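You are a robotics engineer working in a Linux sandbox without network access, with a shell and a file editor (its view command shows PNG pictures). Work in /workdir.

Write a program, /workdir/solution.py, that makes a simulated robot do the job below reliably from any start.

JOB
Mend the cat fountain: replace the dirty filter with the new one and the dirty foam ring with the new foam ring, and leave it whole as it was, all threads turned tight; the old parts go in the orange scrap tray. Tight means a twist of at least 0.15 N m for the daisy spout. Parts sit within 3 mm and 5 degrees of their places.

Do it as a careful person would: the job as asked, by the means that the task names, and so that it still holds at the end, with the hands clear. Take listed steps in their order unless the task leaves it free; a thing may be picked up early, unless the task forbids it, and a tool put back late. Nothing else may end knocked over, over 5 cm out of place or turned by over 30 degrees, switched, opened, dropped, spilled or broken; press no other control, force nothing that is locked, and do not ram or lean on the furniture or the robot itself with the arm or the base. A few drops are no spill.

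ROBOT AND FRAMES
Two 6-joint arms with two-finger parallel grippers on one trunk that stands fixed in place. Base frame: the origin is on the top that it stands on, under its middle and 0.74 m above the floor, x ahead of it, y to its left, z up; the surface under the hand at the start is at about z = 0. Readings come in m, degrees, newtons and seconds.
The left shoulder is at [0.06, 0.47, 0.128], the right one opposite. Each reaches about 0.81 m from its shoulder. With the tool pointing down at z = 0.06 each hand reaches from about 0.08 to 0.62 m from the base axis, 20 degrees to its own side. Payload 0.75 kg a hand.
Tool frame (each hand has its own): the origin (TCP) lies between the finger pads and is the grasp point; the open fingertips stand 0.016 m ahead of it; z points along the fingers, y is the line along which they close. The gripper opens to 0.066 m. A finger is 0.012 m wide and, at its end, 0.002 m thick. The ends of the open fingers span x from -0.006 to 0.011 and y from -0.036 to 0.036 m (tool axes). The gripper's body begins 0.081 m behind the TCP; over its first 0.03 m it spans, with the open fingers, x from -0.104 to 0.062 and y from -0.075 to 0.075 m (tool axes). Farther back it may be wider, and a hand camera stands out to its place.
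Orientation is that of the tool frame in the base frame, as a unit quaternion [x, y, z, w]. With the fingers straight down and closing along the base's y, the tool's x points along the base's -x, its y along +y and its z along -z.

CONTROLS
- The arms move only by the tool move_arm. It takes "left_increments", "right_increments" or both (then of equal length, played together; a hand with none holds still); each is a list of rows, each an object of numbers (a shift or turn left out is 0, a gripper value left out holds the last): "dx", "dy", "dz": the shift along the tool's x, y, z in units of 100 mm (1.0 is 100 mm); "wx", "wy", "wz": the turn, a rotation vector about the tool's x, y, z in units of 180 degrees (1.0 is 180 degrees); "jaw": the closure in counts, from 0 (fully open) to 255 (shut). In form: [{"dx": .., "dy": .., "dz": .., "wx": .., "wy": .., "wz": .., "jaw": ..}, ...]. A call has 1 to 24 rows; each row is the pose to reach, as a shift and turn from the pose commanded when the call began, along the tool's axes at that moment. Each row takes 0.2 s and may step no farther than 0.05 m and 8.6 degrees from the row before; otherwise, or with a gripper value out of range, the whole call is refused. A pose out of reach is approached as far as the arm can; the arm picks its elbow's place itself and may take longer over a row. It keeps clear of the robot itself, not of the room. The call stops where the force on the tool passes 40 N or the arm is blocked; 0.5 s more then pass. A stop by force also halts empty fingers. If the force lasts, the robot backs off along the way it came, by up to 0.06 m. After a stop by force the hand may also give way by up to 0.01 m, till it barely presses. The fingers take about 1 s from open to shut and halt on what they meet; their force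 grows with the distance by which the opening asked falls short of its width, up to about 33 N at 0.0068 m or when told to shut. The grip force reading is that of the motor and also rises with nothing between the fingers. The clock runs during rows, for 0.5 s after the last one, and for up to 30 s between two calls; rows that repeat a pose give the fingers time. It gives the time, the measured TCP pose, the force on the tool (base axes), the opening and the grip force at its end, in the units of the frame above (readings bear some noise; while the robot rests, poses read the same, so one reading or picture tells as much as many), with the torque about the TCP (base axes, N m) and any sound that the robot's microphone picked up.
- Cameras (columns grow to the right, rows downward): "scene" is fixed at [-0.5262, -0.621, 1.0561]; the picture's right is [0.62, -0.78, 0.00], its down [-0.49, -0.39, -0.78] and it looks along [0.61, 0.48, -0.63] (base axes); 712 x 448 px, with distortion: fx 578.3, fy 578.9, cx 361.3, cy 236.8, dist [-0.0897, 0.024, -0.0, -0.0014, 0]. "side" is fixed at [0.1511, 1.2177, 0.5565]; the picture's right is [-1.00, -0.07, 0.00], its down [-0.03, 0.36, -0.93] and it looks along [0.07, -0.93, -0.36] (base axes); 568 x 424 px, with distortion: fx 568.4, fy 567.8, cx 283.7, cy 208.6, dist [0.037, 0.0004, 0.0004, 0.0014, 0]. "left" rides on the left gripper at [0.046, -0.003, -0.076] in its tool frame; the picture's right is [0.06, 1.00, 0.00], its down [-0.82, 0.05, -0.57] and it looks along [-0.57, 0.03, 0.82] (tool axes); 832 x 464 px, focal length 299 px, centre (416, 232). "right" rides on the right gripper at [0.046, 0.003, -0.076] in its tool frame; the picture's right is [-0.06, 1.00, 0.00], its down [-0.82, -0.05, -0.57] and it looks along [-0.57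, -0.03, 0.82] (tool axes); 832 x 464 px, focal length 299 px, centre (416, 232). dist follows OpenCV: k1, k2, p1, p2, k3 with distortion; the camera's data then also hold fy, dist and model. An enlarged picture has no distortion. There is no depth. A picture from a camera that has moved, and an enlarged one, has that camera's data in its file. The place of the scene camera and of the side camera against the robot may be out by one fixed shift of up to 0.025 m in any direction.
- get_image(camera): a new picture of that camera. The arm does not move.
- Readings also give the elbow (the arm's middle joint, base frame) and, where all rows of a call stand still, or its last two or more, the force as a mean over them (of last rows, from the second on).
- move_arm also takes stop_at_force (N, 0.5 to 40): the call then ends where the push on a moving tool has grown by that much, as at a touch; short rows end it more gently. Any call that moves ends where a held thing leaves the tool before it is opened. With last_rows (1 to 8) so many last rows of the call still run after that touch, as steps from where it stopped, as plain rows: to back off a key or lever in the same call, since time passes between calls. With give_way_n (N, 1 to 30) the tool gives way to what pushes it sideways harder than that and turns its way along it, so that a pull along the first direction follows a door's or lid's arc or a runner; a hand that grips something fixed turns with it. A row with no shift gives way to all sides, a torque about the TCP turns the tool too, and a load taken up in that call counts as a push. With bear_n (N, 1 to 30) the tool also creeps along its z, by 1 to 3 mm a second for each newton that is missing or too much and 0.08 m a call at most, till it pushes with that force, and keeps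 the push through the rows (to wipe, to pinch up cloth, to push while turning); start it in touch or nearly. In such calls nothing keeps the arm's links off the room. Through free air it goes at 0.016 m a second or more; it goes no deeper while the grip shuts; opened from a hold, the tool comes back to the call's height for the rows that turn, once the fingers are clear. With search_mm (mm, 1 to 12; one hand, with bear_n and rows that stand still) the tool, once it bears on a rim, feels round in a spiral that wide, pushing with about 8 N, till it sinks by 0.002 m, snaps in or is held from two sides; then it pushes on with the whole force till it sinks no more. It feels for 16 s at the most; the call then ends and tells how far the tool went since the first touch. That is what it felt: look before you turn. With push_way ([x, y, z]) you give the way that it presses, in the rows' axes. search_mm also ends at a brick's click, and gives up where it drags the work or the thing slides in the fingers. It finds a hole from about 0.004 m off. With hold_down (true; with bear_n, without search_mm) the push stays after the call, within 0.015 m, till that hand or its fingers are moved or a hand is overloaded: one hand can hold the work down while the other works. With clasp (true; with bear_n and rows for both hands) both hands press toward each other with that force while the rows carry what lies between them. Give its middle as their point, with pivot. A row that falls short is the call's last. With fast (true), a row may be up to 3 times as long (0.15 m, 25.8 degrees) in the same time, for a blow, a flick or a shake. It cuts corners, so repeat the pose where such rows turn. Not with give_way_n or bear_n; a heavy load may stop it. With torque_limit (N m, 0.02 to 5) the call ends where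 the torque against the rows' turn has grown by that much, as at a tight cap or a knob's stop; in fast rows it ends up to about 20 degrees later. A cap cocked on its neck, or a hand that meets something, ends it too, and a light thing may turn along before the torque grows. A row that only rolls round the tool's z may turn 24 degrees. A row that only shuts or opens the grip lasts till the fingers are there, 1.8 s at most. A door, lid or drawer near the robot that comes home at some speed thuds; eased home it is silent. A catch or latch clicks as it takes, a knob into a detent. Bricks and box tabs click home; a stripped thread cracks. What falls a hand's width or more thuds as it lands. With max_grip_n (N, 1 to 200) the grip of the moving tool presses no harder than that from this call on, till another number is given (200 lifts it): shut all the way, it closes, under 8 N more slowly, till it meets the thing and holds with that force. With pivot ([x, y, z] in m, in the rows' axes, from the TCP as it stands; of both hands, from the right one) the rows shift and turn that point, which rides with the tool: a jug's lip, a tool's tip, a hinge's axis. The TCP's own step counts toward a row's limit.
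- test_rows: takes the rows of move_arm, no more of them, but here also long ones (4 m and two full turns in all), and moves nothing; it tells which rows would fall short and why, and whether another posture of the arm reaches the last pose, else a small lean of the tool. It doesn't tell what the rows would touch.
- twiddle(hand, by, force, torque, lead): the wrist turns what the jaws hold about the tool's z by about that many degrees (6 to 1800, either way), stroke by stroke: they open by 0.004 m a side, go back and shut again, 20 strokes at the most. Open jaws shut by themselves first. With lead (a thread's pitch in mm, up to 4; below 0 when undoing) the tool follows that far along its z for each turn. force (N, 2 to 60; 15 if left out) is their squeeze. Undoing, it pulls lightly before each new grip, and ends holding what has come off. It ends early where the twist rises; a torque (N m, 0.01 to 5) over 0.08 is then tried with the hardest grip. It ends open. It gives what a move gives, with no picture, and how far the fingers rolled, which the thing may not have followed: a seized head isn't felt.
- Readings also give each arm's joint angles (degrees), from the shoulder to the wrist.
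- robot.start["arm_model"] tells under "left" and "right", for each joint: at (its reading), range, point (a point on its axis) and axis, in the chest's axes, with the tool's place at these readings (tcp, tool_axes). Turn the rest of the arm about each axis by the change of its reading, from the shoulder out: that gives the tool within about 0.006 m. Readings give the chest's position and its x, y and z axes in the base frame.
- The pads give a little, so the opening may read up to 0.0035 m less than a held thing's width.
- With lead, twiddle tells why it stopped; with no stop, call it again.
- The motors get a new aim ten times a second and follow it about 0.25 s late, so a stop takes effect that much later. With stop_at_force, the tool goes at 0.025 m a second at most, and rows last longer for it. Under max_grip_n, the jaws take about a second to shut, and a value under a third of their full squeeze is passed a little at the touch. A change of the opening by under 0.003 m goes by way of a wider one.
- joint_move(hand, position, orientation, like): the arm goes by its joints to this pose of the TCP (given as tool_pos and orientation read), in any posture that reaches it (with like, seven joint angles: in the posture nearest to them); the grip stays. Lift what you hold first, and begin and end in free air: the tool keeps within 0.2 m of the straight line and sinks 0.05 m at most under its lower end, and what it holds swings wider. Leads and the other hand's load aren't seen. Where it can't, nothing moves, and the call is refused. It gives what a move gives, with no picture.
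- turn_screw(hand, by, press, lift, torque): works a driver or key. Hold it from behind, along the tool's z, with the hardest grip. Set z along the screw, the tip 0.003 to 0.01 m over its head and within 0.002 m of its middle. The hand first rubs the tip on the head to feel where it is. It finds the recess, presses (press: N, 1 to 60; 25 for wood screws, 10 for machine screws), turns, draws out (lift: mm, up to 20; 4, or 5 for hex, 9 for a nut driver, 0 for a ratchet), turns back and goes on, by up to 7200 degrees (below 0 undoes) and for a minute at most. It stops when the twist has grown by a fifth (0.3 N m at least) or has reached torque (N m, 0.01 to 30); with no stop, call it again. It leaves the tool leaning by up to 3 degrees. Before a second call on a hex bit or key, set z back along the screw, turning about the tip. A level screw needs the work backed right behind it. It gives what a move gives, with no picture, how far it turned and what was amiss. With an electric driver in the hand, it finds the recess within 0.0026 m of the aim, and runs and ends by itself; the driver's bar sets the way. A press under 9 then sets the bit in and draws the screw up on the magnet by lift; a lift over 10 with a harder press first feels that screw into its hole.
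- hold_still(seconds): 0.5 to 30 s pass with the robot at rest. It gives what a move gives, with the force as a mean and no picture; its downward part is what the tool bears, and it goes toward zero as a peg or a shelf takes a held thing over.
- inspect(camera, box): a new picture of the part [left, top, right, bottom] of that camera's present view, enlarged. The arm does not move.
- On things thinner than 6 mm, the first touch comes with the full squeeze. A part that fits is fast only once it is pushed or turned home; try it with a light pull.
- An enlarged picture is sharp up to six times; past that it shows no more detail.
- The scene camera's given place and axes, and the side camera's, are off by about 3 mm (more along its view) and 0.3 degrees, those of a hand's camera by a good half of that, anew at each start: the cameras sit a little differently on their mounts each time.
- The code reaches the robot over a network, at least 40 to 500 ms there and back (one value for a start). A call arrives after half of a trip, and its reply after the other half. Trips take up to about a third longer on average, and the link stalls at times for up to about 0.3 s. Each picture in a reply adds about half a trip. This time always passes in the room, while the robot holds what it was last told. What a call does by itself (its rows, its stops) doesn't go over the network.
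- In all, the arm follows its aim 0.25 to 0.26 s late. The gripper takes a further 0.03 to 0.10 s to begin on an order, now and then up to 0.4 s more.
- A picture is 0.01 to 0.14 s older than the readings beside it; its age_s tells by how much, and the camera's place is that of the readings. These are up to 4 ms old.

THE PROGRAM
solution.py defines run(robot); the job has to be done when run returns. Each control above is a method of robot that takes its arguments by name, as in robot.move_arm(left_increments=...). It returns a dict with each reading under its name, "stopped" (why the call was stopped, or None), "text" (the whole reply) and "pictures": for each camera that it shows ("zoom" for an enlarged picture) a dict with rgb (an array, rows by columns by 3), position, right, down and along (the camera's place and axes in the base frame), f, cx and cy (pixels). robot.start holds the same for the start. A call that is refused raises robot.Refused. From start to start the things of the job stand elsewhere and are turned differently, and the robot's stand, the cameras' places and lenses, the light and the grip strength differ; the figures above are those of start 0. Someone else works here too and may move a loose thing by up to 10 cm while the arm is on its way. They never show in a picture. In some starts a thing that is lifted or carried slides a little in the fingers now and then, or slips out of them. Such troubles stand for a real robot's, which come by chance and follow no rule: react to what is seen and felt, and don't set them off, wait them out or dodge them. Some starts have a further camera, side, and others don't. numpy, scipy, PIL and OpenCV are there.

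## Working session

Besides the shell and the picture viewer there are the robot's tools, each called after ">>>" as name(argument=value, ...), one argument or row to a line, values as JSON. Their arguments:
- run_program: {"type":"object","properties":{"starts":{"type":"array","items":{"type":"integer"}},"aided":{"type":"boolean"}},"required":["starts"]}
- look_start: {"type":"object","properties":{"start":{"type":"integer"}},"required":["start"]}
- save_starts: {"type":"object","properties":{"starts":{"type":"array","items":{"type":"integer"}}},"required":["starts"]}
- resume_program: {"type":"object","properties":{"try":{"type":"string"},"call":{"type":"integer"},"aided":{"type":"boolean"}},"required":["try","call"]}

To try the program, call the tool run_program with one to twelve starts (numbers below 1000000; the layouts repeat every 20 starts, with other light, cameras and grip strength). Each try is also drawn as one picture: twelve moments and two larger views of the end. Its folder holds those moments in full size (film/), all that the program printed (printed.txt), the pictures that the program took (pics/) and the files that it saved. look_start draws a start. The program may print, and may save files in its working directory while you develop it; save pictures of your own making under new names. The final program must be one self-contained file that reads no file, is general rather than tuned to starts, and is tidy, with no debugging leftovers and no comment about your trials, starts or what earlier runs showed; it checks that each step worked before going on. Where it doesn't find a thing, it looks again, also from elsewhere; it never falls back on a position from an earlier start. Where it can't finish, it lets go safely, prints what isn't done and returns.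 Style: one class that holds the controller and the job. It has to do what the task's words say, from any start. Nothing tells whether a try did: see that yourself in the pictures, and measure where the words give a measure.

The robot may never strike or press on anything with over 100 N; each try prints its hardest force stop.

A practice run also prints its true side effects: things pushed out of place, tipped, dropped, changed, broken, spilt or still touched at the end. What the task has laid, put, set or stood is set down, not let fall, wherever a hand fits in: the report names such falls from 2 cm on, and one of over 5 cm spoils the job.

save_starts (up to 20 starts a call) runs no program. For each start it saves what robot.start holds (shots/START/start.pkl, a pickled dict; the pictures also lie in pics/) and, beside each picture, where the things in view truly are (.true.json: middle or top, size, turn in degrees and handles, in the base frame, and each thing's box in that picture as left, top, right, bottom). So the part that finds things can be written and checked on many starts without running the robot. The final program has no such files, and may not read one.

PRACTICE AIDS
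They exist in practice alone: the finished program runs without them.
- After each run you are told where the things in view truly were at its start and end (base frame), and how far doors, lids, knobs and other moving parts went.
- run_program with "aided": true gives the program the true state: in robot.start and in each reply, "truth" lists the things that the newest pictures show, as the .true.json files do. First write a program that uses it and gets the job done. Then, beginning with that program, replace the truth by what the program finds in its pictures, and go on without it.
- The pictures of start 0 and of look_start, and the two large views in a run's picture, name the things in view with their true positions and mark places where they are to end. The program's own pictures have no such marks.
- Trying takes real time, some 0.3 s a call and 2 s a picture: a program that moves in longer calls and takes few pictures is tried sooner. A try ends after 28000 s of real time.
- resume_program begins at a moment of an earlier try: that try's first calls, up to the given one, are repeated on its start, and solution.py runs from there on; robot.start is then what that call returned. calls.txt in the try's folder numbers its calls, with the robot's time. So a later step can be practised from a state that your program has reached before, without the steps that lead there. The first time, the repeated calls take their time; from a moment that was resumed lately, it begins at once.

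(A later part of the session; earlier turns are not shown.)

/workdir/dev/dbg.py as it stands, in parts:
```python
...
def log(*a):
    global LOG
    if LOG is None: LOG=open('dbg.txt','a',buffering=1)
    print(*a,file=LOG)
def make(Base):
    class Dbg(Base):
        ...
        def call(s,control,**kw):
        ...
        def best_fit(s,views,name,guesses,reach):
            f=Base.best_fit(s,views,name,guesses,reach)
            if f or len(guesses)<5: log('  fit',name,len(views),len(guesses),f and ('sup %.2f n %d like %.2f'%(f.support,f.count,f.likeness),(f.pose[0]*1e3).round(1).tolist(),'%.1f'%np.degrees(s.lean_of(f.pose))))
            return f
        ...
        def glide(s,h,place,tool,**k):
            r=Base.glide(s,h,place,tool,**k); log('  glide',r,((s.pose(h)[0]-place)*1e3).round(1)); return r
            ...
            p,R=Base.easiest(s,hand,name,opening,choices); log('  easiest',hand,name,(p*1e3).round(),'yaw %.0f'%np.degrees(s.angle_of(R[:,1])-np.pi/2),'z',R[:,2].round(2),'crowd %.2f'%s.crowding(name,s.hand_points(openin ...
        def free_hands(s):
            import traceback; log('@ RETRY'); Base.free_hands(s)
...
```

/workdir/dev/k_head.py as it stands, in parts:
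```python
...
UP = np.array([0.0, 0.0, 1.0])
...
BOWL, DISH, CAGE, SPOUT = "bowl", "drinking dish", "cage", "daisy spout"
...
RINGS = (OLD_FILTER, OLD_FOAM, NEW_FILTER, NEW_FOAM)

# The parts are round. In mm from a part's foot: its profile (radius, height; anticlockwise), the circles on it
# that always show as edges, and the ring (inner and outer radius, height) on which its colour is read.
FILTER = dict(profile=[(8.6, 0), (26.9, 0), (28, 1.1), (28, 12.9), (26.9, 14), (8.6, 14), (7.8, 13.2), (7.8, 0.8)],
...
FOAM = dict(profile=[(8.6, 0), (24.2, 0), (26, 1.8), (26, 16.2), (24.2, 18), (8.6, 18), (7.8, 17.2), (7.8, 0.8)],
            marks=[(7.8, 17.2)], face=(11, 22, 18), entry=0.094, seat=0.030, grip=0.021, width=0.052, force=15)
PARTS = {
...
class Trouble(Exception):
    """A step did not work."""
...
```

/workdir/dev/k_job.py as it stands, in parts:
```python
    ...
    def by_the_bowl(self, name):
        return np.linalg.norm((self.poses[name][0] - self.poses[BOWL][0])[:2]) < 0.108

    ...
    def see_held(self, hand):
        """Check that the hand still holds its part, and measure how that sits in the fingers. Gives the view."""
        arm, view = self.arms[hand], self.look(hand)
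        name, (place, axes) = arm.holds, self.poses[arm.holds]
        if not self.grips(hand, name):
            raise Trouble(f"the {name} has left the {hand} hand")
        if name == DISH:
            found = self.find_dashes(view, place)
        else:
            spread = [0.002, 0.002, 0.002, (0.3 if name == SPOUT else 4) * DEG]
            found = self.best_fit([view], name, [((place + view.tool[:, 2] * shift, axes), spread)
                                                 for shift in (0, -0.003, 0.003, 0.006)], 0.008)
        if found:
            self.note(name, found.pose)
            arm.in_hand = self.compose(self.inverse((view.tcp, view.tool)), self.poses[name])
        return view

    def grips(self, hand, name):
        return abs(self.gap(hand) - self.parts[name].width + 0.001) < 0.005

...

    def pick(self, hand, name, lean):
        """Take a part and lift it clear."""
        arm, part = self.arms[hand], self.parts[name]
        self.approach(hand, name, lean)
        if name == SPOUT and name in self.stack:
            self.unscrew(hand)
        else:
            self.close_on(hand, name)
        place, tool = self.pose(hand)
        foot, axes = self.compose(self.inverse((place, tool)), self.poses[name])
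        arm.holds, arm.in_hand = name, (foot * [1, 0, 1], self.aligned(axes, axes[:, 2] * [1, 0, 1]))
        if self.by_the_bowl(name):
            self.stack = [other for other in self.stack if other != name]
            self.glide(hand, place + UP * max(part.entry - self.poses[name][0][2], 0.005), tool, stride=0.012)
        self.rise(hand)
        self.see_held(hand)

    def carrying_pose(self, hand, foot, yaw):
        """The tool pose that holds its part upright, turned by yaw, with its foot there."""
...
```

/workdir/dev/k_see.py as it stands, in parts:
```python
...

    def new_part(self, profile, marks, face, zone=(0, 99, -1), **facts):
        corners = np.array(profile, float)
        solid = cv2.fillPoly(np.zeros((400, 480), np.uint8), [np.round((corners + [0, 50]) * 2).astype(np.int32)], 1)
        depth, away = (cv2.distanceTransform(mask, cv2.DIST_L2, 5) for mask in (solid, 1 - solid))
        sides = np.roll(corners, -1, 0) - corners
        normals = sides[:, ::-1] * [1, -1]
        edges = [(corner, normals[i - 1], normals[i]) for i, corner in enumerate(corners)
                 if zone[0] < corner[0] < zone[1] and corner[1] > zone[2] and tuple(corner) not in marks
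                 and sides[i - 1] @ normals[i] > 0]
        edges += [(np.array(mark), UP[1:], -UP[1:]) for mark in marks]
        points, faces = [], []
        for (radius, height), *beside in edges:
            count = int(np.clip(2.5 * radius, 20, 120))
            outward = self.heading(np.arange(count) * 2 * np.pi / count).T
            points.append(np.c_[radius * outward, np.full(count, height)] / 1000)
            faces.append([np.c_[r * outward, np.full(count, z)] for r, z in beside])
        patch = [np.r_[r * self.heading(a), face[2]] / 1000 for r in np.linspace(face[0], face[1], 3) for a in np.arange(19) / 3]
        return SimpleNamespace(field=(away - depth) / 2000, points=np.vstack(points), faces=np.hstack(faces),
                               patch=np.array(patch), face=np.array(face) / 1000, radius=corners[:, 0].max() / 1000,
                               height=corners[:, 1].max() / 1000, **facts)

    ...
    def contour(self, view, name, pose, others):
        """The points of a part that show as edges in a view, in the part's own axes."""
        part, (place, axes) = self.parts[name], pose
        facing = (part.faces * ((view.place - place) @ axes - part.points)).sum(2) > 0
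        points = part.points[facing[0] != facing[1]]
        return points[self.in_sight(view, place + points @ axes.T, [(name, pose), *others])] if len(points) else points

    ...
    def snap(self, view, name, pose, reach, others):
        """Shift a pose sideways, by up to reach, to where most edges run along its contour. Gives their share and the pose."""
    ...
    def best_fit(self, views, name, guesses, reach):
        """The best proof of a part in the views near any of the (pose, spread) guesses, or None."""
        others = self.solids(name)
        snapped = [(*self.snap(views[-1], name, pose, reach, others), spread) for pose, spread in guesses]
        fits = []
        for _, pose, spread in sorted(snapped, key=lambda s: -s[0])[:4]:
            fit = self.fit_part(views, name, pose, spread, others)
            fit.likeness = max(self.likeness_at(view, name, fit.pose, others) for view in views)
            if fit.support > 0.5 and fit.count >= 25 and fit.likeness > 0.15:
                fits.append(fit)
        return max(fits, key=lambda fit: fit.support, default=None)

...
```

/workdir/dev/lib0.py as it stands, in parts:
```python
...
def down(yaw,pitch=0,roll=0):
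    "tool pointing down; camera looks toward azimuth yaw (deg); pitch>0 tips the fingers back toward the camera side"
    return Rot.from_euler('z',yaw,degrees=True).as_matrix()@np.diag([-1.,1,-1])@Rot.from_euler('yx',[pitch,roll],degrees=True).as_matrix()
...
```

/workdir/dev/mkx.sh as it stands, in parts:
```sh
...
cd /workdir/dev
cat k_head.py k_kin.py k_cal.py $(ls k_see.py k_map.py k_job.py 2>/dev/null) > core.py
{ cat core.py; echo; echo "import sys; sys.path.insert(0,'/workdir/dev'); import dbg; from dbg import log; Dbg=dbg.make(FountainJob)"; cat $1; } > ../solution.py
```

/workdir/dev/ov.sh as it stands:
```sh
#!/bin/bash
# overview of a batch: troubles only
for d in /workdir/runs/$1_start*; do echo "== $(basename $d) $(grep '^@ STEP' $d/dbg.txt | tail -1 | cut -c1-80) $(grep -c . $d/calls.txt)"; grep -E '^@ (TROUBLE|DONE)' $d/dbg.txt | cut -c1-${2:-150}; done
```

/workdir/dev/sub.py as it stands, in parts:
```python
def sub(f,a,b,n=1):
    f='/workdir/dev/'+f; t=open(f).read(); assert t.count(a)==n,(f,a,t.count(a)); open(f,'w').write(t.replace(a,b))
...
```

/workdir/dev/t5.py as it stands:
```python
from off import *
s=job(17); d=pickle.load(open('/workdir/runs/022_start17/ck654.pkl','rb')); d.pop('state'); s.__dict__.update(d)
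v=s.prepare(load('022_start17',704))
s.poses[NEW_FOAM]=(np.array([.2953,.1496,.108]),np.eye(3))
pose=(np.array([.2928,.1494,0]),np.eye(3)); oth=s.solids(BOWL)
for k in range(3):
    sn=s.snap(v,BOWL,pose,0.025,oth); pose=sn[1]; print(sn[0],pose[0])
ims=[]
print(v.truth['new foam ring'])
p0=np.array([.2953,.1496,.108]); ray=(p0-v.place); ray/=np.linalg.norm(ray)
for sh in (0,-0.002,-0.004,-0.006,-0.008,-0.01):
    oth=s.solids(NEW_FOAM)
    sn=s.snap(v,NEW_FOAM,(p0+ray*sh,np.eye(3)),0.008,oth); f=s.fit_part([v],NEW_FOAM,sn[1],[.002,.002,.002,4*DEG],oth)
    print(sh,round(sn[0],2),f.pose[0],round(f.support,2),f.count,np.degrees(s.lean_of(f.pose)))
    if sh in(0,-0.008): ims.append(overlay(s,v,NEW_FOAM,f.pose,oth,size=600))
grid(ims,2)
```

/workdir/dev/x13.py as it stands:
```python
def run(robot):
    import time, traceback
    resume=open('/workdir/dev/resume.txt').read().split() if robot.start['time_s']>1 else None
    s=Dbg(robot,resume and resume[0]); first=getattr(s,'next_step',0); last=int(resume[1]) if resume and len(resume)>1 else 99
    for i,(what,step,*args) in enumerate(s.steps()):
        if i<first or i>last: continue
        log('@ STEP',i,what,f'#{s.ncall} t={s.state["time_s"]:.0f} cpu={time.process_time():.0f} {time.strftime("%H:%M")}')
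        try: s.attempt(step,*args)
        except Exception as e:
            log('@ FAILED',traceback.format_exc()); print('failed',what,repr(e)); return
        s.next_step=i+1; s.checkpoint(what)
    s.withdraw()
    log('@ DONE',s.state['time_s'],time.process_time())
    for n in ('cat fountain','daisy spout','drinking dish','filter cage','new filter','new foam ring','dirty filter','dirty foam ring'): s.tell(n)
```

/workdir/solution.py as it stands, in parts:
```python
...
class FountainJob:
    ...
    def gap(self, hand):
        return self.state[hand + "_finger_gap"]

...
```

View /workdir/my/f.png

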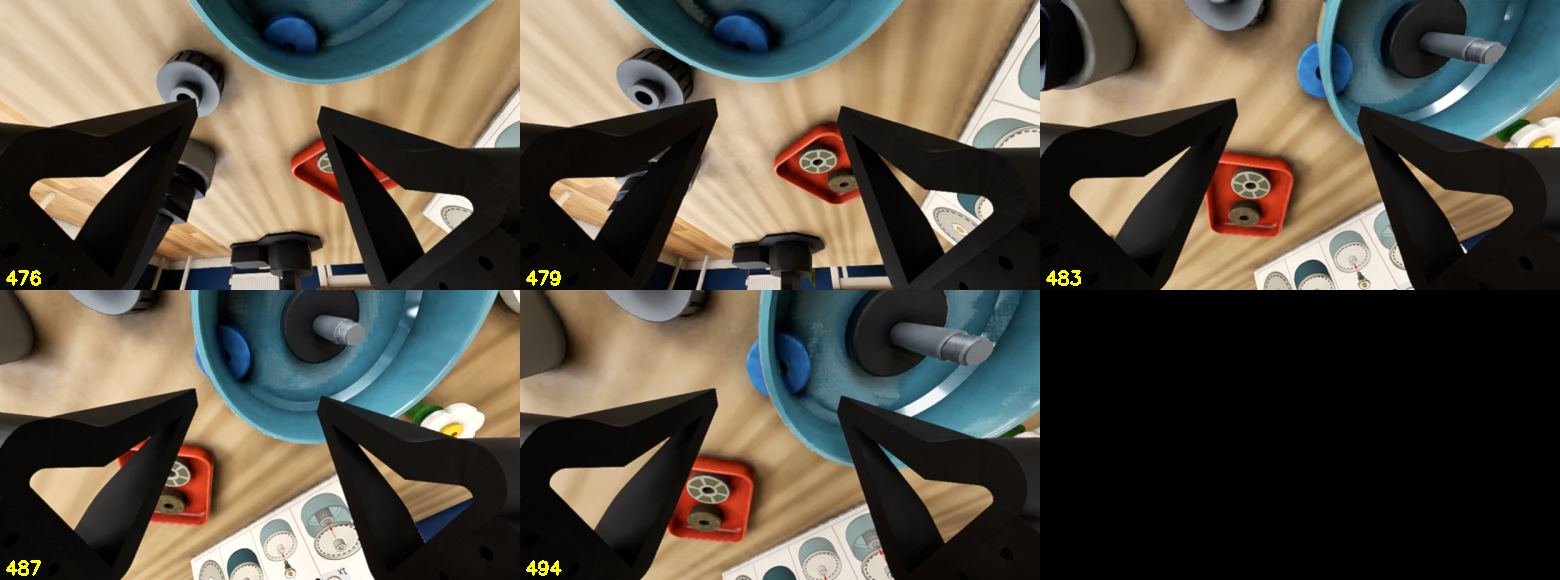

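```bash
cd /workdir/dev && cat > e1.py <<'E'
from sub import *
sub('k_head.py','''# The parts are round. In mm from a part's foot: its profile (radius, height; anticlockwise), the circles on it
# that always show as edges, and the ring (inner and outer radius, height) on which its colour is read.''','''# The parts are round. In mm from a part's foot: its profile (radius, height; anticlockwise), the circles on it that
# show as edges from all sides (the fine ones from close by), and the ring (two radii, height) where its colour is read.''')
sub('k_head.py','''            marks=[(7.8, 17.2)], face=(11, 22, 18), entry=0.094, seat=0.030, grip=0.021, width=0.052, force=15)''','''            marks=[(7.8, 17.2), (24.2, 18)], fine=[(24.2, 18)], face=(11, 22, 18), entry=0.094, seat=0.030, grip=0.021,
            width=0.052, force=15)''')
sub('k_see.py','def new_part(self, profile, marks, face, zone=(0, 99, -1), **facts):','def new_part(self, profile, marks, face, fine=(), zone=(0, 99, -1), **facts):')
sub('k_see.py','points, faces = [], []','points, faces, ranges = [], [], []')
sub('k_see.py','''for r, z in beside])
''','''for r, z in beside])
            ranges += [0.14 if (radius, height) in fine else np.inf] * count
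''')
sub('k_see.py','''faces=np.hstack(faces),
                               patch=np.array(patch), face=np.array(face) / 1000, radius=corners[:, 0].max() / 1000,
                               height=corners[:, 1].max() / 1000, **facts)''','''faces=np.hstack(faces),
                               ranges=np.array(ranges), patch=np.array(patch), face=np.array(face) / 1000,
                               radius=corners[:, 0].max() / 1000, height=corners[:, 1].max() / 1000, **facts)''')
sub('k_see.py','points = part.points[facing[0] != facing[1]]','points = part.points[(facing[0] != facing[1]) & (part.ranges > np.linalg.norm(view.place - place))]')
sub('k_see.py','''key=lambda s: -s[0])[:4]:
            fit =''','''key=lambda s: -s[0])[:5]:
            for _ in range(2 * (name == BOWL)):
                pose = self.snap(views[-1], name, pose, 0.006, others)[1]
            fit =''')
sub('k_job.py','''            found = self.best_fit([view], name, [((place + view.tool[:, 2] * shift, axes), spread)
                                                 for shift in (0, -0.003, 0.003, 0.006)], 0.008)''','''            found = self.best_fit([view], name, [((place + view.tool[:, 2] * shift, axes), spread)
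                                                 for shift in (0, -0.003, 0.003, -0.006, 0.006)], 0.008)''')
sub('k_job.py','''    def pick(self, hand, name, lean):''','''    def caught(self, name):
        """Whether a ring hangs on the bowl's wall."""
        foot = self.poses[name][0] - self.poses[BOWL][0]
        return name in RINGS and abs(np.linalg.norm(foot[:2]) - 0.09) < 0.011 and foot[2] < self.parts[BOWL].face[2] - 0.004

    def work_loose(self, hand, name):
        """Draw the held ring up the bowl's wall, so slowly that the bowl stays down."""
        place, tool = self.pose(hand)
        for lift in np.arange(0.002, self.parts[BOWL].face[2] + 0.004 - self.poses[name][0][2], 0.002):
            self.glide(hand, place + UP * lift, tool, stride=0.002)
            self.call("hold_still", seconds=5)
            self.look(hand)
            if not self.grips(hand, name):
                raise Trouble(f"the {name} does not come off the bowl's wall")

    def pick(self, hand, name, lean):''')
sub('k_job.py','''        if self.by_the_bowl(name):
            self.stack = [other for other in self.stack if other != name]
            self.glide(hand, place + UP * max(part.entry - self.poses[name][0][2], 0.005), tool, stride=0.012)
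''','''        if self.by_the_bowl(name):
            clear = place + UP * max(part.entry - self.poses[name][0][2], 0.005)
            if self.caught(name):
                self.work_loose(hand, name)
            self.stack = [other for other in self.stack if other != name]
            self.glide(hand, clear, tool, stride=0.012)
''')
sub('dbg.py','''        def free_hands(s):''','''        def work_loose(s,h,n):
            s.loose=(h,n); log('@ LOOSE',n,f'#{s.ncall}')
            try: Base.work_loose(s,h,n)
            finally: s.loose=None
        def look(s,h):
            v=Base.look(s,h)
            if getattr(s,'loose',None) and s.truths:
                b=s.truths['cat fountain']; r=s.truths[s.loose[1]]; d=np.array(r['centre'])-b['centre']
                log('  % bowl',b['centre'],b.get('tilt'),b.get('yaw'),'ring',r['centre'],r.get('tilt'),r.get('yaw'),'r %.0f'%(np.hypot(*d[:2])*1e3),'tcp',(s.pose(h)[0]*1e3).round(1),'gap %.1f'%(s.gap(h)*1e3))
            return v
        def free_hands(s):''')
E
python3 e1.py && python3 t5.py | tail -9 && ./mkx.sh x13.py && python3 -c "
import ast;ast.parse(open('/workdir/solution.py').read())"
```

```text
0.864705 [ 0.2846  0.1493 -0.    ]
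0.89340127 [ 0.2842  0.1496 -0.    ]
{'name': 'new foam ring', 'centre': [0.291, 0.152, 0.124], 'size': [0.052, 0.052, 0.018], 'yaw': 177.0, 'tilt': 1, 'foot_top_z': [0.114, 0.133]}
0 0.52 [0.2962 0.1492 0.1091] 0.59 123 3.14432102915689
-0.002 0.56 [0.2941 0.1504 0.1132] 0.82 122 0.6309747688248034
-0.004 0.74 [0.294  0.1505 0.1133] 0.83 122 0.7271382735238879
-0.006 0.75 [0.294  0.1506 0.1134] 0.84 122 1.1273188037258546
-0.008 0.68 [0.293  0.1514 0.1161] 0.68 120 0.18498540015080556
-0.01 0.64 [0.2925 0.1518 0.117 ] 0.66 118 2.778513226058279
```

>>> run_program(
  starts=[105,106,107,111,112,115,118,108,116,117,100,110],
  aided=true,
)

```text
start 105: the program ran to its end; ended at 1354 s after 823 calls; force stops 0; side effects: none; picture: runs/025_start105/film.png
truly, at the start (base frame, m): cat fountain middle [0.288, 0.165, 0.047], turned -103.0 degrees; new filter middle [0.219, 0.271, 0.007], turned -86.0 degrees; drinking dish middle [0.288, 0.165, 0.084], turned -103.0 degrees; daisy spout middle [0.288, 0.165, 0.111], turned -103.0 degrees; orange scrap tray top [0.21, -0.26, 0.004], turned -90.0 degrees; watering can middle [0.59, -0.46, 0.106], turned -90.0 degrees; orange scrap tray middle [0.21, -0.26, 0.013], turned -90.0 degrees; leaflet middle [0.549, 0.034, 0.133], turned -89.0 degrees; small scrubbing brush middle [0.579, 0.503, 0.042], turned -75.0 degrees
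truly, at the end (base frame, m): cat fountain middle [0.287, 0.172, 0.047], turned -104.0 degrees; new filter middle [0.287, 0.172, 0.055], turned -88.0 degrees; drinking dish middle [0.287, 0.172, 0.084], turned -102.0 degrees; daisy spout middle [0.287, 0.172, 0.111], turned 111.0 degrees; dirty filter middle [0.213, -0.224, 0.011], turned -131.0 degrees; dirty foam ring middle [0.219, -0.293, 0.013], turned -103.0 degrees; orange scrap tray top [0.211, -0.259, 0.004], turned -90.0 degrees; orange scrap tray middle [0.211, -0.259, 0.013], turned -90.0 degrees; watering can middle [0.59, -0.46, 0.106], turned -90.0 degrees; small scrubbing brush middle [0.579, 0.503, 0.042], turned -75.0 degrees

start 106: the program ran to its end; ended at 1168 s after 783 calls; force stops 0; side effects: none; picture: runs/025_start106/film.png
truly, at the start (base frame, m): cat fountain middle [0.195, 0.025, 0.047], turned -37.0 degrees; new foam ring middle [0.126, 0.18, 0.009], turned -112.0 degrees; new filter middle [0.156, 0.236, 0.007], turned -89.0 degrees; drinking dish middle [0.195, 0.025, 0.084], turned -37.0 degrees; daisy spout middle [0.195, 0.025, 0.111], turned -37.0 degrees; orange scrap tray top [0.21, -0.26, 0.004], turned -90.0 degrees; leaflet middle [0.486, -0.015, 0.133], turned -77.0 degrees; orange scrap tray middle [0.21, -0.26, 0.013], turned -90.0 degrees
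truly, at the end (base frame, m): cat fountain middle [0.191, 0.033, 0.047], turned -39.0 degrees; new foam ring middle [0.191, 0.032, 0.039], turned -77.0 degrees; new filter middle [0.19, 0.033, 0.055], turned -62.0 degrees; drinking dish middle [0.191, 0.032, 0.084], turned -38.0 degrees; daisy spout middle [0.191, 0.033, 0.111], turned 167.0 degrees; dirty filter middle [0.217, -0.225, 0.011], turned 16.0 degrees; dirty foam ring middle [0.221, -0.291, 0.013], turned -13.0 degrees; orange scrap tray top [0.216, -0.257, 0.004], turned -90.0 degrees; orange scrap tray middle [0.216, -0.257, 0.013], turned -90.0 degrees; watering can middle [0.59, -0.46, 0.106], turned -90.0 degrees; small scrubbing brush middle [0.579, 0.503, 0.042], turned -75.0 degrees

start 107: the program ran to its end; ended at 1093 s after 719 calls; force stops 0; side effects: none; picture: runs/025_start107/film.png
truly, at the start (base frame, m): cat fountain middle [0.198, 0.106, 0.047], turned -129.0 degrees; new foam ring middle [0.233, 0.244, 0.009], turned -89.0 degrees; new filter middle [0.231, 0.344, 0.007], turned -89.0 degrees; drinking dish middle [0.198, 0.106, 0.084], turned -129.0 degrees; daisy spout middle [0.198, 0.106, 0.111], turned -129.0 degrees; orange scrap tray top [0.21, -0.21, 0.004], turned -90.0 degrees; leaflet middle [0.466, 0.162, 0.133], turned -86.0 degrees; orange scrap tray middle [0.21, -0.21, 0.013], turned -90.0 degrees; small scrubbing brush middle [0.579, 0.553, 0.042], turned -75.0 degrees
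truly, at the end (base frame, m): cat fountain middle [0.197, 0.112, 0.047], turned -141.0 degrees; new foam ring middle [0.196, 0.112, 0.039], turned -61.0 degrees; new filter middle [0.196, 0.112, 0.055], turned -61.0 degrees; drinking dish middle [0.197, 0.112, 0.084], turned -138.0 degrees; daisy spout middle [0.197, 0.112, 0.111], turned 71.0 degrees; dirty filter middle [0.213, -0.176, 0.011], turned -155.0 degrees; dirty foam ring middle [0.214, -0.24, 0.013], turned -122.0 degrees; orange scrap tray top [0.213, -0.207, 0.004], turned -90.0 degrees; watering can middle [0.59, -0.41, 0.106], turned -90.0 degrees; orange scrap tray middle [0.213, -0.207, 0.013], turned -90.0 degrees; small scrubbing brush middle [0.579, 0.553, 0.042], turned -75.0 degrees; leaflet middle [0.466, 0.162, 0.133], turned -86.0 degrees
Trying again: the left hand met something (stopped in row 8 (left hand): the held thing left the tool; the commanded pose is now the measured one).

start 111: the program ran to its end; ended at 1037 s after 714 calls; force stops 0; side effects: none; picture: runs/025_start111/film.png
truly, at the start (base frame, m): cat fountain middle [0.252, 0.061, 0.047], turned -104.0 degrees; new foam ring middle [0.103, 0.21, 0.009], turned -71.0 degrees; new filter middle [0.171, 0.244, 0.007], turned -86.0 degrees; drinking dish middle [0.252, 0.061, 0.084], turned -104.0 degrees; daisy spout middle [0.252, 0.061, 0.111], turned -104.0 degrees; orange scrap tray top [0.16, -0.26, 0.004], turned -90.0 degrees; leaflet middle [0.507, -0.021, 0.133], turned -83.0 degrees; small scrubbing brush middle [0.529, 0.503, 0.042], turned -75.0 degrees; orange scrap tray middle [0.16, -0.26, 0.013], turned -90.0 degrees
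truly, at the end (base frame, m): cat fountain middle [0.25, 0.063, 0.047], turned -106.0 degrees; new foam ring middle [0.25, 0.063, 0.039], turned -14.0 degrees; new filter middle [0.25, 0.063, 0.055], turned -58.0 degrees; drinking dish middle [0.25, 0.063, 0.084], turned -106.0 degrees; daisy spout middle [0.25, 0.063, 0.111], turned 104.0 degrees; dirty filter middle [0.165, -0.227, 0.011], turned -125.0 degrees; dirty foam ring middle [0.163, -0.293, 0.013], turned 136.0 degrees; orange scrap tray top [0.163, -0.26, 0.004], turned -90.0 degrees; watering can middle [0.54, -0.46, 0.106], turned -90.0 degrees; orange scrap tray middle [0.163, -0.26, 0.013], turned -90.0 degrees; small scrubbing brush middle [0.529, 0.503, 0.042], turned -75.0 degrees
Trying again: the drinking dish is no longer under the hand.

start 112: the program ran to its end; ended at 1170 s after 862 calls; force stops 0; side effects: none; picture: runs/025_start112/film.png
truly, at the start (base frame, m): cat fountain middle [0.309, 0.245, 0.047], turned -52.0 degrees; new filter middle [0.25, 0.352, 0.007], turned -96.0 degrees; drinking dish middle [0.309, 0.245, 0.084], turned -52.0 degrees; daisy spout middle [0.309, 0.245, 0.111], turned -52.0 degrees; orange scrap tray top [0.31, -0.21, 0.004], turned -90.0 degrees; watering can middle [0.69, -0.41, 0.106], turned -90.0 degrees; orange scrap tray middle [0.31, -0.21, 0.013], turned -90.0 degrees
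truly, at the end (base frame, m): cat fountain middle [0.306, 0.243, 0.047], turned -68.0 degrees; new filter middle [0.307, 0.243, 0.055], turned -93.0 degrees; drinking dish middle [0.306, 0.242, 0.084], turned -69.0 degrees; daisy spout middle [0.306, 0.243, 0.111], turned 135.0 degrees; dirty filter middle [0.309, -0.186, 0.011], turned -45.0 degrees; dirty foam ring middle [0.314, -0.251, 0.013], turned -47.0 degrees; orange scrap tray top [0.308, -0.21, 0.004], turned -91.0 degrees; orange scrap tray middle [0.308, -0.21, 0.013], turned -91.0 degrees
Trying again: the dirty filter is no longer under the hand.

start 115: the program ran to its end; ended at 1619 s after 1006 calls; force stops 0; side effects: none; picture: runs/025_start115/film.png
truly, at the start (base frame, m): cat fountain middle [0.273, 0.137, 0.047], turned -143.0 degrees; new foam ring middle [0.307, 0.266, 0.009], turned -99.0 degrees; new filter middle [0.323, 0.364, 0.007], turned -99.0 degrees; drinking dish middle [0.273, 0.137, 0.084], turned -143.0 degrees; daisy spout middle [0.273, 0.137, 0.111], turned -143.0 degrees; orange scrap tray top [0.26, -0.21, 0.004], turned -90.0 degrees; watering can middle [0.64, -0.41, 0.106], turned -90.0 degrees; orange scrap tray middle [0.26, -0.21, 0.013], turned -90.0 degrees
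truly, at the end (base frame, m): cat fountain middle [0.271, 0.142, 0.047], turned -143.0 degrees; new foam ring middle [0.271, 0.141, 0.039], turned -60.0 degrees; new filter middle [0.271, 0.141, 0.055], turned -89.0 degrees; filter cage middle [0.271, 0.141, 0.057], turned -143.0 degrees; drinking dish middle [0.272, 0.142, 0.084], turned -143.0 degrees; daisy spout middle [0.323, 0.099, 0.106], turned -30.0 degrees; dirty filter middle [0.264, -0.186, 0.011], turned -112.0 degrees; dirty foam ring middle [0.267, -0.253, 0.013], turned 68.0 degrees; orange scrap tray top [0.26, -0.209, 0.004], turned -90.0 degrees; leaflet middle [0.593, 0.011, 0.133], turned -81.0 degrees; orange scrap tray middle [0.26, -0.209, 0.013], turned -90.0 degrees; watering can middle [0.64, -0.41, 0.106], turned -90.0 degrees
Trying again: the fingers missed the daisy spout.
Trying again: the fingers missed the daisy spout.
Trying again: the fingers missed the daisy spout.
failed put on the daisy spout Trouble('the fingers missed the daisy spout')

start 118: the program ran to its end; ended at 1312 s after 794 calls; force stops 0; side effects: none; picture: runs/025_start118/film.png
truly, at the start (base frame, m): cat fountain middle [0.181, 0.192, 0.047], turned -132.0 degrees; new foam ring middle [0.269, 0.344, 0.009], turned -82.0 degrees; new filter middle [0.254, 0.443, 0.007], turned -82.0 degrees; drinking dish middle [0.181, 0.192, 0.084], turned -132.0 degrees; daisy spout middle [0.181, 0.192, 0.111], turned -132.0 degrees; orange scrap tray top [0.31, -0.16, 0.004], turned -90.0 degrees; watering can middle [0.69, -0.36, 0.106], turned -90.0 degrees; orange scrap tray middle [0.31, -0.16, 0.013], turned -90.0 degrees; leaflet middle [0.566, 0.197, 0.133], turned -111.0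 degrees
truly, at the end (base frame, m): cat fountain middle [0.186, 0.194, 0.047], turned -138.0 degrees; new foam ring middle [0.187, 0.195, 0.039], turned -57.0 degrees; new filter middle [0.186, 0.195, 0.055], turned -157.0 degrees; drinking dish middle [0.186, 0.195, 0.084], turned -138.0 degrees; daisy spout middle [0.186, 0.194, 0.111], turned 88.0 degrees; dirty filter middle [0.313, -0.136, 0.011], turned -162.0 degrees; dirty foam ring middle [0.318, -0.208, 0.013], turned -134.0 degrees; orange scrap tray top [0.311, -0.16, 0.004], turned -90.0 degrees; orange scrap tray middle [0.311, -0.16, 0.013], turned -90.0 degrees; leaflet middle [0.566, 0.197, 0.133], turned -111.0 degrees

start 108: the program ran to its end; ended at 769 s after 395 calls; force stops 0; side effects: none; picture: runs/025_start108/film.png
truly, at the start (base frame, m): cat fountain middle [0.186, 0.092, 0.047], turned -65.0 degrees; new foam ring middle [0.097, 0.083, 0.017], turned -102.0 degrees; new filter middle [0.092, 0.184, 0.007], turned -88.0 degrees; drinking dish middle [0.186, 0.092, 0.084], turned -65.0 degrees; daisy spout middle [0.186, 0.092, 0.111], turned -65.0 degrees; orange scrap tray top [0.31, -0.116, 0.004], turned -178.0 degrees; watering can middle [0.59, -0.56, 0.106], turned -90.0 degrees; small scrubbing brush middle [0.579, 0.403, 0.042], turned -75.0 degrees; leaflet middle [0.573, -0.157, 0.133], turned -93.0 degrees; orange scrap tray middle [0.31, -0.116, 0.013], turned -178.0 degrees
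truly, at the end (base frame, m): cat fountain middle [0.182, 0.093, 0.047], turned -59.0 degrees; new foam ring middle [0.091, 0.075, 0.042], turned -94.0 degrees; new filter middle [0.092, 0.184, 0.007], turned -88.0 degrees; filter cage middle [0.356, 0.044, 0.022], turned -59.0 degrees; drinking dish middle [0.291, 0.313, 0.02], turned -59.0 degrees; daisy spout middle [0.353, 0.144, 0.03], turned 29.0 degrees; dirty filter middle [0.279, -0.116, 0.011], turned -138.0 degrees; dirty foam ring middle [0.346, -0.113, 0.013], turned -139.0 degrees; orange scrap tray top [0.31, -0.116, 0.004], turned -178.0 degrees; watering can middle [0.59, -0.56, 0.106], turned -90.0 degrees; small scrubbing brush middle [0.579, 0.403, 0.042], turned -75.0 degrees; orange scrap tray middle [0.31, -0.116, 0.013], turned -178.0 degrees
Trying again: a pose is out of the left arm's reach.
Trying again: a pose is out of the left arm's reach.
Trying again: a pose is out of the left arm's reach.
failed put on the new foam ring Trouble("a pose is out of the left arm's reach")

start 116: the program ran to its end; ended at 985 s after 541 calls; force stops 0; side effects: none; picture: runs/025_start116/film.png
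truly, at the start (base frame, m): cat fountain middle [0.246, 0.187, 0.047], turned -56.0 degrees; new foam ring middle [0.196, 0.114, 0.017], turned -79.0 degrees; drinking dish middle [0.246, 0.187, 0.084], turned -56.0 degrees; daisy spout middle [0.246, 0.187, 0.111], turned -56.0 degrees; orange scrap tray top [0.246, -0.102, 0.004], turned 119.0 degrees; watering can middle [0.59, -0.56, 0.106], turned -90.0 degrees; leaflet middle [0.516, -0.134, 0.133], turned -95.0 degrees; small scrubbing brush middle [0.579, 0.403, 0.042], turned -75.0 degrees; orange scrap tray middle [0.246, -0.102, 0.013], turned 119.0 degrees
truly, at the end (base frame, m): cat fountain middle [0.245, 0.177, 0.047], turned -58.0 degrees; new foam ring middle [0.192, 0.105, 0.017], turned -80.0 degrees; new filter middle [0.079, 0.231, 0.007], turned -157.0 degrees; filter cage middle [0.088, 0.11, 0.022], turned -55.0 degrees; drinking dish middle [0.318, 0.421, 0.02], turned -56.0 degrees; daisy spout middle [0.407, 0.251, 0.03], turned 42.0 degrees; dirty filter middle [0.232, -0.073, 0.011], turned -56.0 degrees; dirty foam ring middle [0.262, -0.134, 0.013], turned -75.0 degrees; orange scrap tray top [0.246, -0.102, 0.004], turned 119.0 degrees; orange scrap tray middle [0.246, -0.102, 0.013], turned 119.0 degrees; leaflet middle [0.516, -0.134, 0.133], turned -95.0 degrees; watering can middle [0.59, -0.56, 0.106], turned -90.0 degrees
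Trying again: the new foam ring does not come off the bowl's wall.
Trying again: the new foam ring does not come off the bowl's wall.
Trying again: a pose is out of the left arm's reach.
failed put on the new foam ring Trouble("a pose is out of the left arm's reach")

start 117: the program ran to its end; ended at 946 s after 623 calls; force stops 0; side effects: none; picture: runs/025_start117/film.png
truly, at the start (base frame, m): cat fountain middle [0.29, 0.15, 0.047], turned -26.0 degrees; new filter middle [0.223, 0.208, 0.015], turned -87.0 degrees; drinking dish middle [0.29, 0.15, 0.084], turned -26.0 degrees; daisy spout middle [0.29, 0.15, 0.111], turned -26.0 degrees; orange scrap tray top [0.26, -0.26, 0.004], turned -90.0 degrees; watering can middle [0.64, -0.46, 0.106], turned -90.0 degrees; orange scrap tray middle [0.26, -0.26, 0.013], turned -90.0 degrees; leaflet middle [0.612, 0.037, 0.133], turned -89.0 degrees
truly, at the end (base frame, m): cat fountain middle [0.293, 0.138, 0.047], turned -14.0 degrees; new foam ring middle [0.267, 0.087, 0.02], turned -71.0 degrees; new filter middle [0.117, 0.039, 0.007], turned -89.0 degrees; filter cage middle [0.126, 0.24, 0.022], turned -24.0 degrees; drinking dish middle [0.338, 0.389, 0.02], turned -24.0 degrees; daisy spout middle [0.118, 0.141, 0.03], turned 21.0 degrees; dirty filter middle [0.262, -0.229, 0.011], turned -164.0 degrees; dirty foam ring middle [0.265, -0.294, 0.013], turned -23.0 degrees; orange scrap tray top [0.262, -0.261, 0.004], turned -90.0 degrees; leaflet middle [0.612, 0.037, 0.133], turned -89.0 degrees; orange scrap tray middle [0.262, -0.261, 0.013], turned -90.0 degrees; watering can middle [0.64, -0.46, 0.106], turned -90.0 degrees
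Trying again: the new filter does not come off the bowl's wall.
Trying again: the fingers cannot get round the new foam ring.
Trying again: the fingers cannot get round the new foam ring.
Trying again: the fingers cannot get round the new foam ring.
failed put on the new foam ring Trouble('the fingers cannot get round the new foam ring')

start 100: the program ran to its end; ended at 1181 s after 806 calls; force stops 0; side effects: none; picture: runs/025_start100/film.png
truly, at the start (base frame, m): cat fountain middle [0.22, 0.212, 0.047], turned -108.0 degrees; new filter middle [0.217, 0.347, 0.007], turned -94.0 degrees; drinking dish middle [0.22, 0.212, 0.084], turned -108.0 degrees; daisy spout middle [0.22, 0.212, 0.111], turned -108.0 degrees; orange scrap tray top [0.279, -0.038, 0.004], turned 95.0 degrees; watering can middle [0.64, -0.41, 0.106], turned -90.0 degrees; leaflet middle [0.535, 0.13, 0.133], turned -108.0 degrees
truly, at the end (base frame, m): cat fountain middle [0.218, 0.212, 0.047], turned -114.0 degrees; new filter middle [0.218, 0.212, 0.055], turned -71.0 degrees; drinking dish middle [0.218, 0.212, 0.084], turned -114.0 degrees; daisy spout middle [0.218, 0.212, 0.111], turned 88.0 degrees; dirty filter middle [0.273, -0.005, 0.011], turned -167.0 degrees; dirty foam ring middle [0.287, -0.064, 0.013], turned -104.0 degrees; orange scrap tray top [0.279, -0.038, 0.004], turned 96.0 degrees; watering can middle [0.64, -0.41, 0.106], turned -90.0 degrees; small scrubbing brush middle [0.629, 0.553, 0.042], turned -75.0 degrees
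Trying again: something lies where the dirty foam ring was to go.
Trying again: the left hand cannot reach for the dirty foam ring.

start 110: the program ran to its end; ended at 1223 s after 840 calls; force stops 0; side effects: none; picture: runs/025_start110/film.png
truly, at the start (base frame, m): cat fountain middle [0.328, -0.033, 0.047], turned -101.0 degrees; new foam ring middle [0.192, 0.166, 0.009], turned -98.0 degrees; new filter middle [0.205, 0.265, 0.007], turned -98.0 degrees; drinking dish middle [0.328, -0.033, 0.084], turned -101.0 degrees; daisy spout middle [0.328, -0.033, 0.111], turned -101.0 degrees; orange scrap tray top [0.26, -0.26, 0.004], turned -90.0 degrees; orange scrap tray middle [0.26, -0.26, 0.013], turned -90.0 degrees; leaflet middle [0.593, 0.085, 0.133], turned -93.0 degrees
truly, at the end (base frame, m): cat fountain middle [0.319, -0.037, 0.047], turned -106.0 degrees; new foam ring middle [0.318, -0.037, 0.039], turned -119.0 degrees; new filter middle [0.318, -0.037, 0.055], turned -90.0 degrees; filter cage middle [0.318, -0.037, 0.057], turned -115.0 degrees; drinking dish middle [0.319, -0.036, 0.084], turned -106.0 degrees; daisy spout middle [0.319, -0.037, 0.111], turned 109.0 degrees; dirty filter middle [0.263, -0.227, 0.011], turned -101.0 degrees; dirty foam ring middle [0.266, -0.295, 0.013], turned -66.0 degrees; orange scrap tray top [0.26, -0.26, 0.004], turned -90.0 degrees; orange scrap tray middle [0.26, -0.26, 0.013], turned -90.0 degrees; watering can middle [0.64, -0.46, 0.106], turned -90.0 degrees; small scrubbing brush middle [0.629, 0.503, 0.042], turned -75.0 degrees
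```

```bash
cd /workdir/dev && ./ov.sh 025 170
```

```text
== 025_start100 @ STEP 12 put on the daisy spout #699 t=995 cpu=69 01:15 806
@ TROUBLE in set_down #341 Trouble('something lies where the dirty foam ring was to go')
@ TROUBLE in set_down #388 Trouble('the left hand cannot reach for the dirty foam ring')
@ DONE 1181.0 74.32912103
== 025_start105 @ STEP 12 put on the daisy spout #717 t=1148 cpu=82 01:17 823
@ DONE 1353.5 87.921882496
== 025_start106 @ STEP 12 put on the daisy spout #627 t=918 cpu=59 01:13 783
@ DONE 1167.9 66.130909551
== 025_start107 @ STEP 12 put on the daisy spout #616 t=908 cpu=61 01:13 719
@ TROUBLE in pick #556 Trouble('the left hand met something (stopped in row 8 (left hand): the held thing left the tool; the commanded pose is now the measured one)')
@ DONE 1092.6 66.142160249
== 025_start108 @ STEP 8 put on the new foam ring #387 t=753 cpu=51 01:09 395
@ TROUBLE in approach #389 Trouble("a pose is out of the left arm's reach")
@ TROUBLE in approach #391 Trouble("a pose is out of the left arm's reach")
@ TROUBLE in approach #393 Trouble("a pose is out of the left arm's reach")
@ TROUBLE in approach #395 Trouble("a pose is out of the left arm's reach")
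== 025_start110 @ STEP 12 put on the daisy spout #649 t=930 cpu=69 01:13 840
@ DONE 1222.8 78.083132182
== 025_start111 @ STEP 12 put on the daisy spout #612 t=861 cpu=63 01:12 714
@ TROUBLE in approach #548 Trouble('the drinking dish is no longer under the hand')
@ DONE 1037.4 67.778344155
== 025_start112 @ STEP 12 put on the daisy spout #716 t=947 cpu=72 01:14 862
@ TROUBLE in approach #318 Trouble('the dirty filter is no longer under the hand')
@ DONE 1170.3 80.347332861
== 025_start115 @ STEP 12 put on the daisy spout #678 t=1114 cpu=78 01:16 1006
@ TROUBLE in screw #935 Trouble('the fingers missed the daisy spout')
@ TROUBLE in unscrew #961 Trouble('the fingers missed the daisy spout')
@ TROUBLE in unscrew #985 Trouble('the fingers missed the daisy spout')
@ TROUBLE in unscrew #1006 Trouble('the fingers missed the daisy spout')
== 025_start116 @ STEP 8 put on the new foam ring #423 t=756 cpu=50 01:11 541
@ TROUBLE in pick #458 Trouble("the new foam ring does not come off the bowl's wall")
@ TROUBLE in pick #500 Trouble("the new foam ring does not come off the bowl's wall")
@ TROUBLE in approach #536 Trouble("a pose is out of the left arm's reach")
@ TROUBLE in approach #541 Trouble("a pose is out of the left arm's reach")
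== 025_start117 @ STEP 8 put on the new foam ring #537 t=821 cpu=59 01:11 623
@ TROUBLE in pick #481 Trouble("the new filter does not come off the bowl's wall")
@ TROUBLE in approach #568 Trouble('the fingers cannot get round the new foam ring')
@ TROUBLE in approach #588 Trouble('the fingers cannot get round the new foam ring')
@ TROUBLE in approach #607 Trouble('the fingers cannot get round the new foam ring')
@ TROUBLE in approach #623 Trouble('the fingers cannot get round the new foam ring')
== 025_start118 @ STEP 12 put on the daisy spout #671 t=1083 cpu=61 01:15 794
@ DONE 1311.8 66.336171261
```

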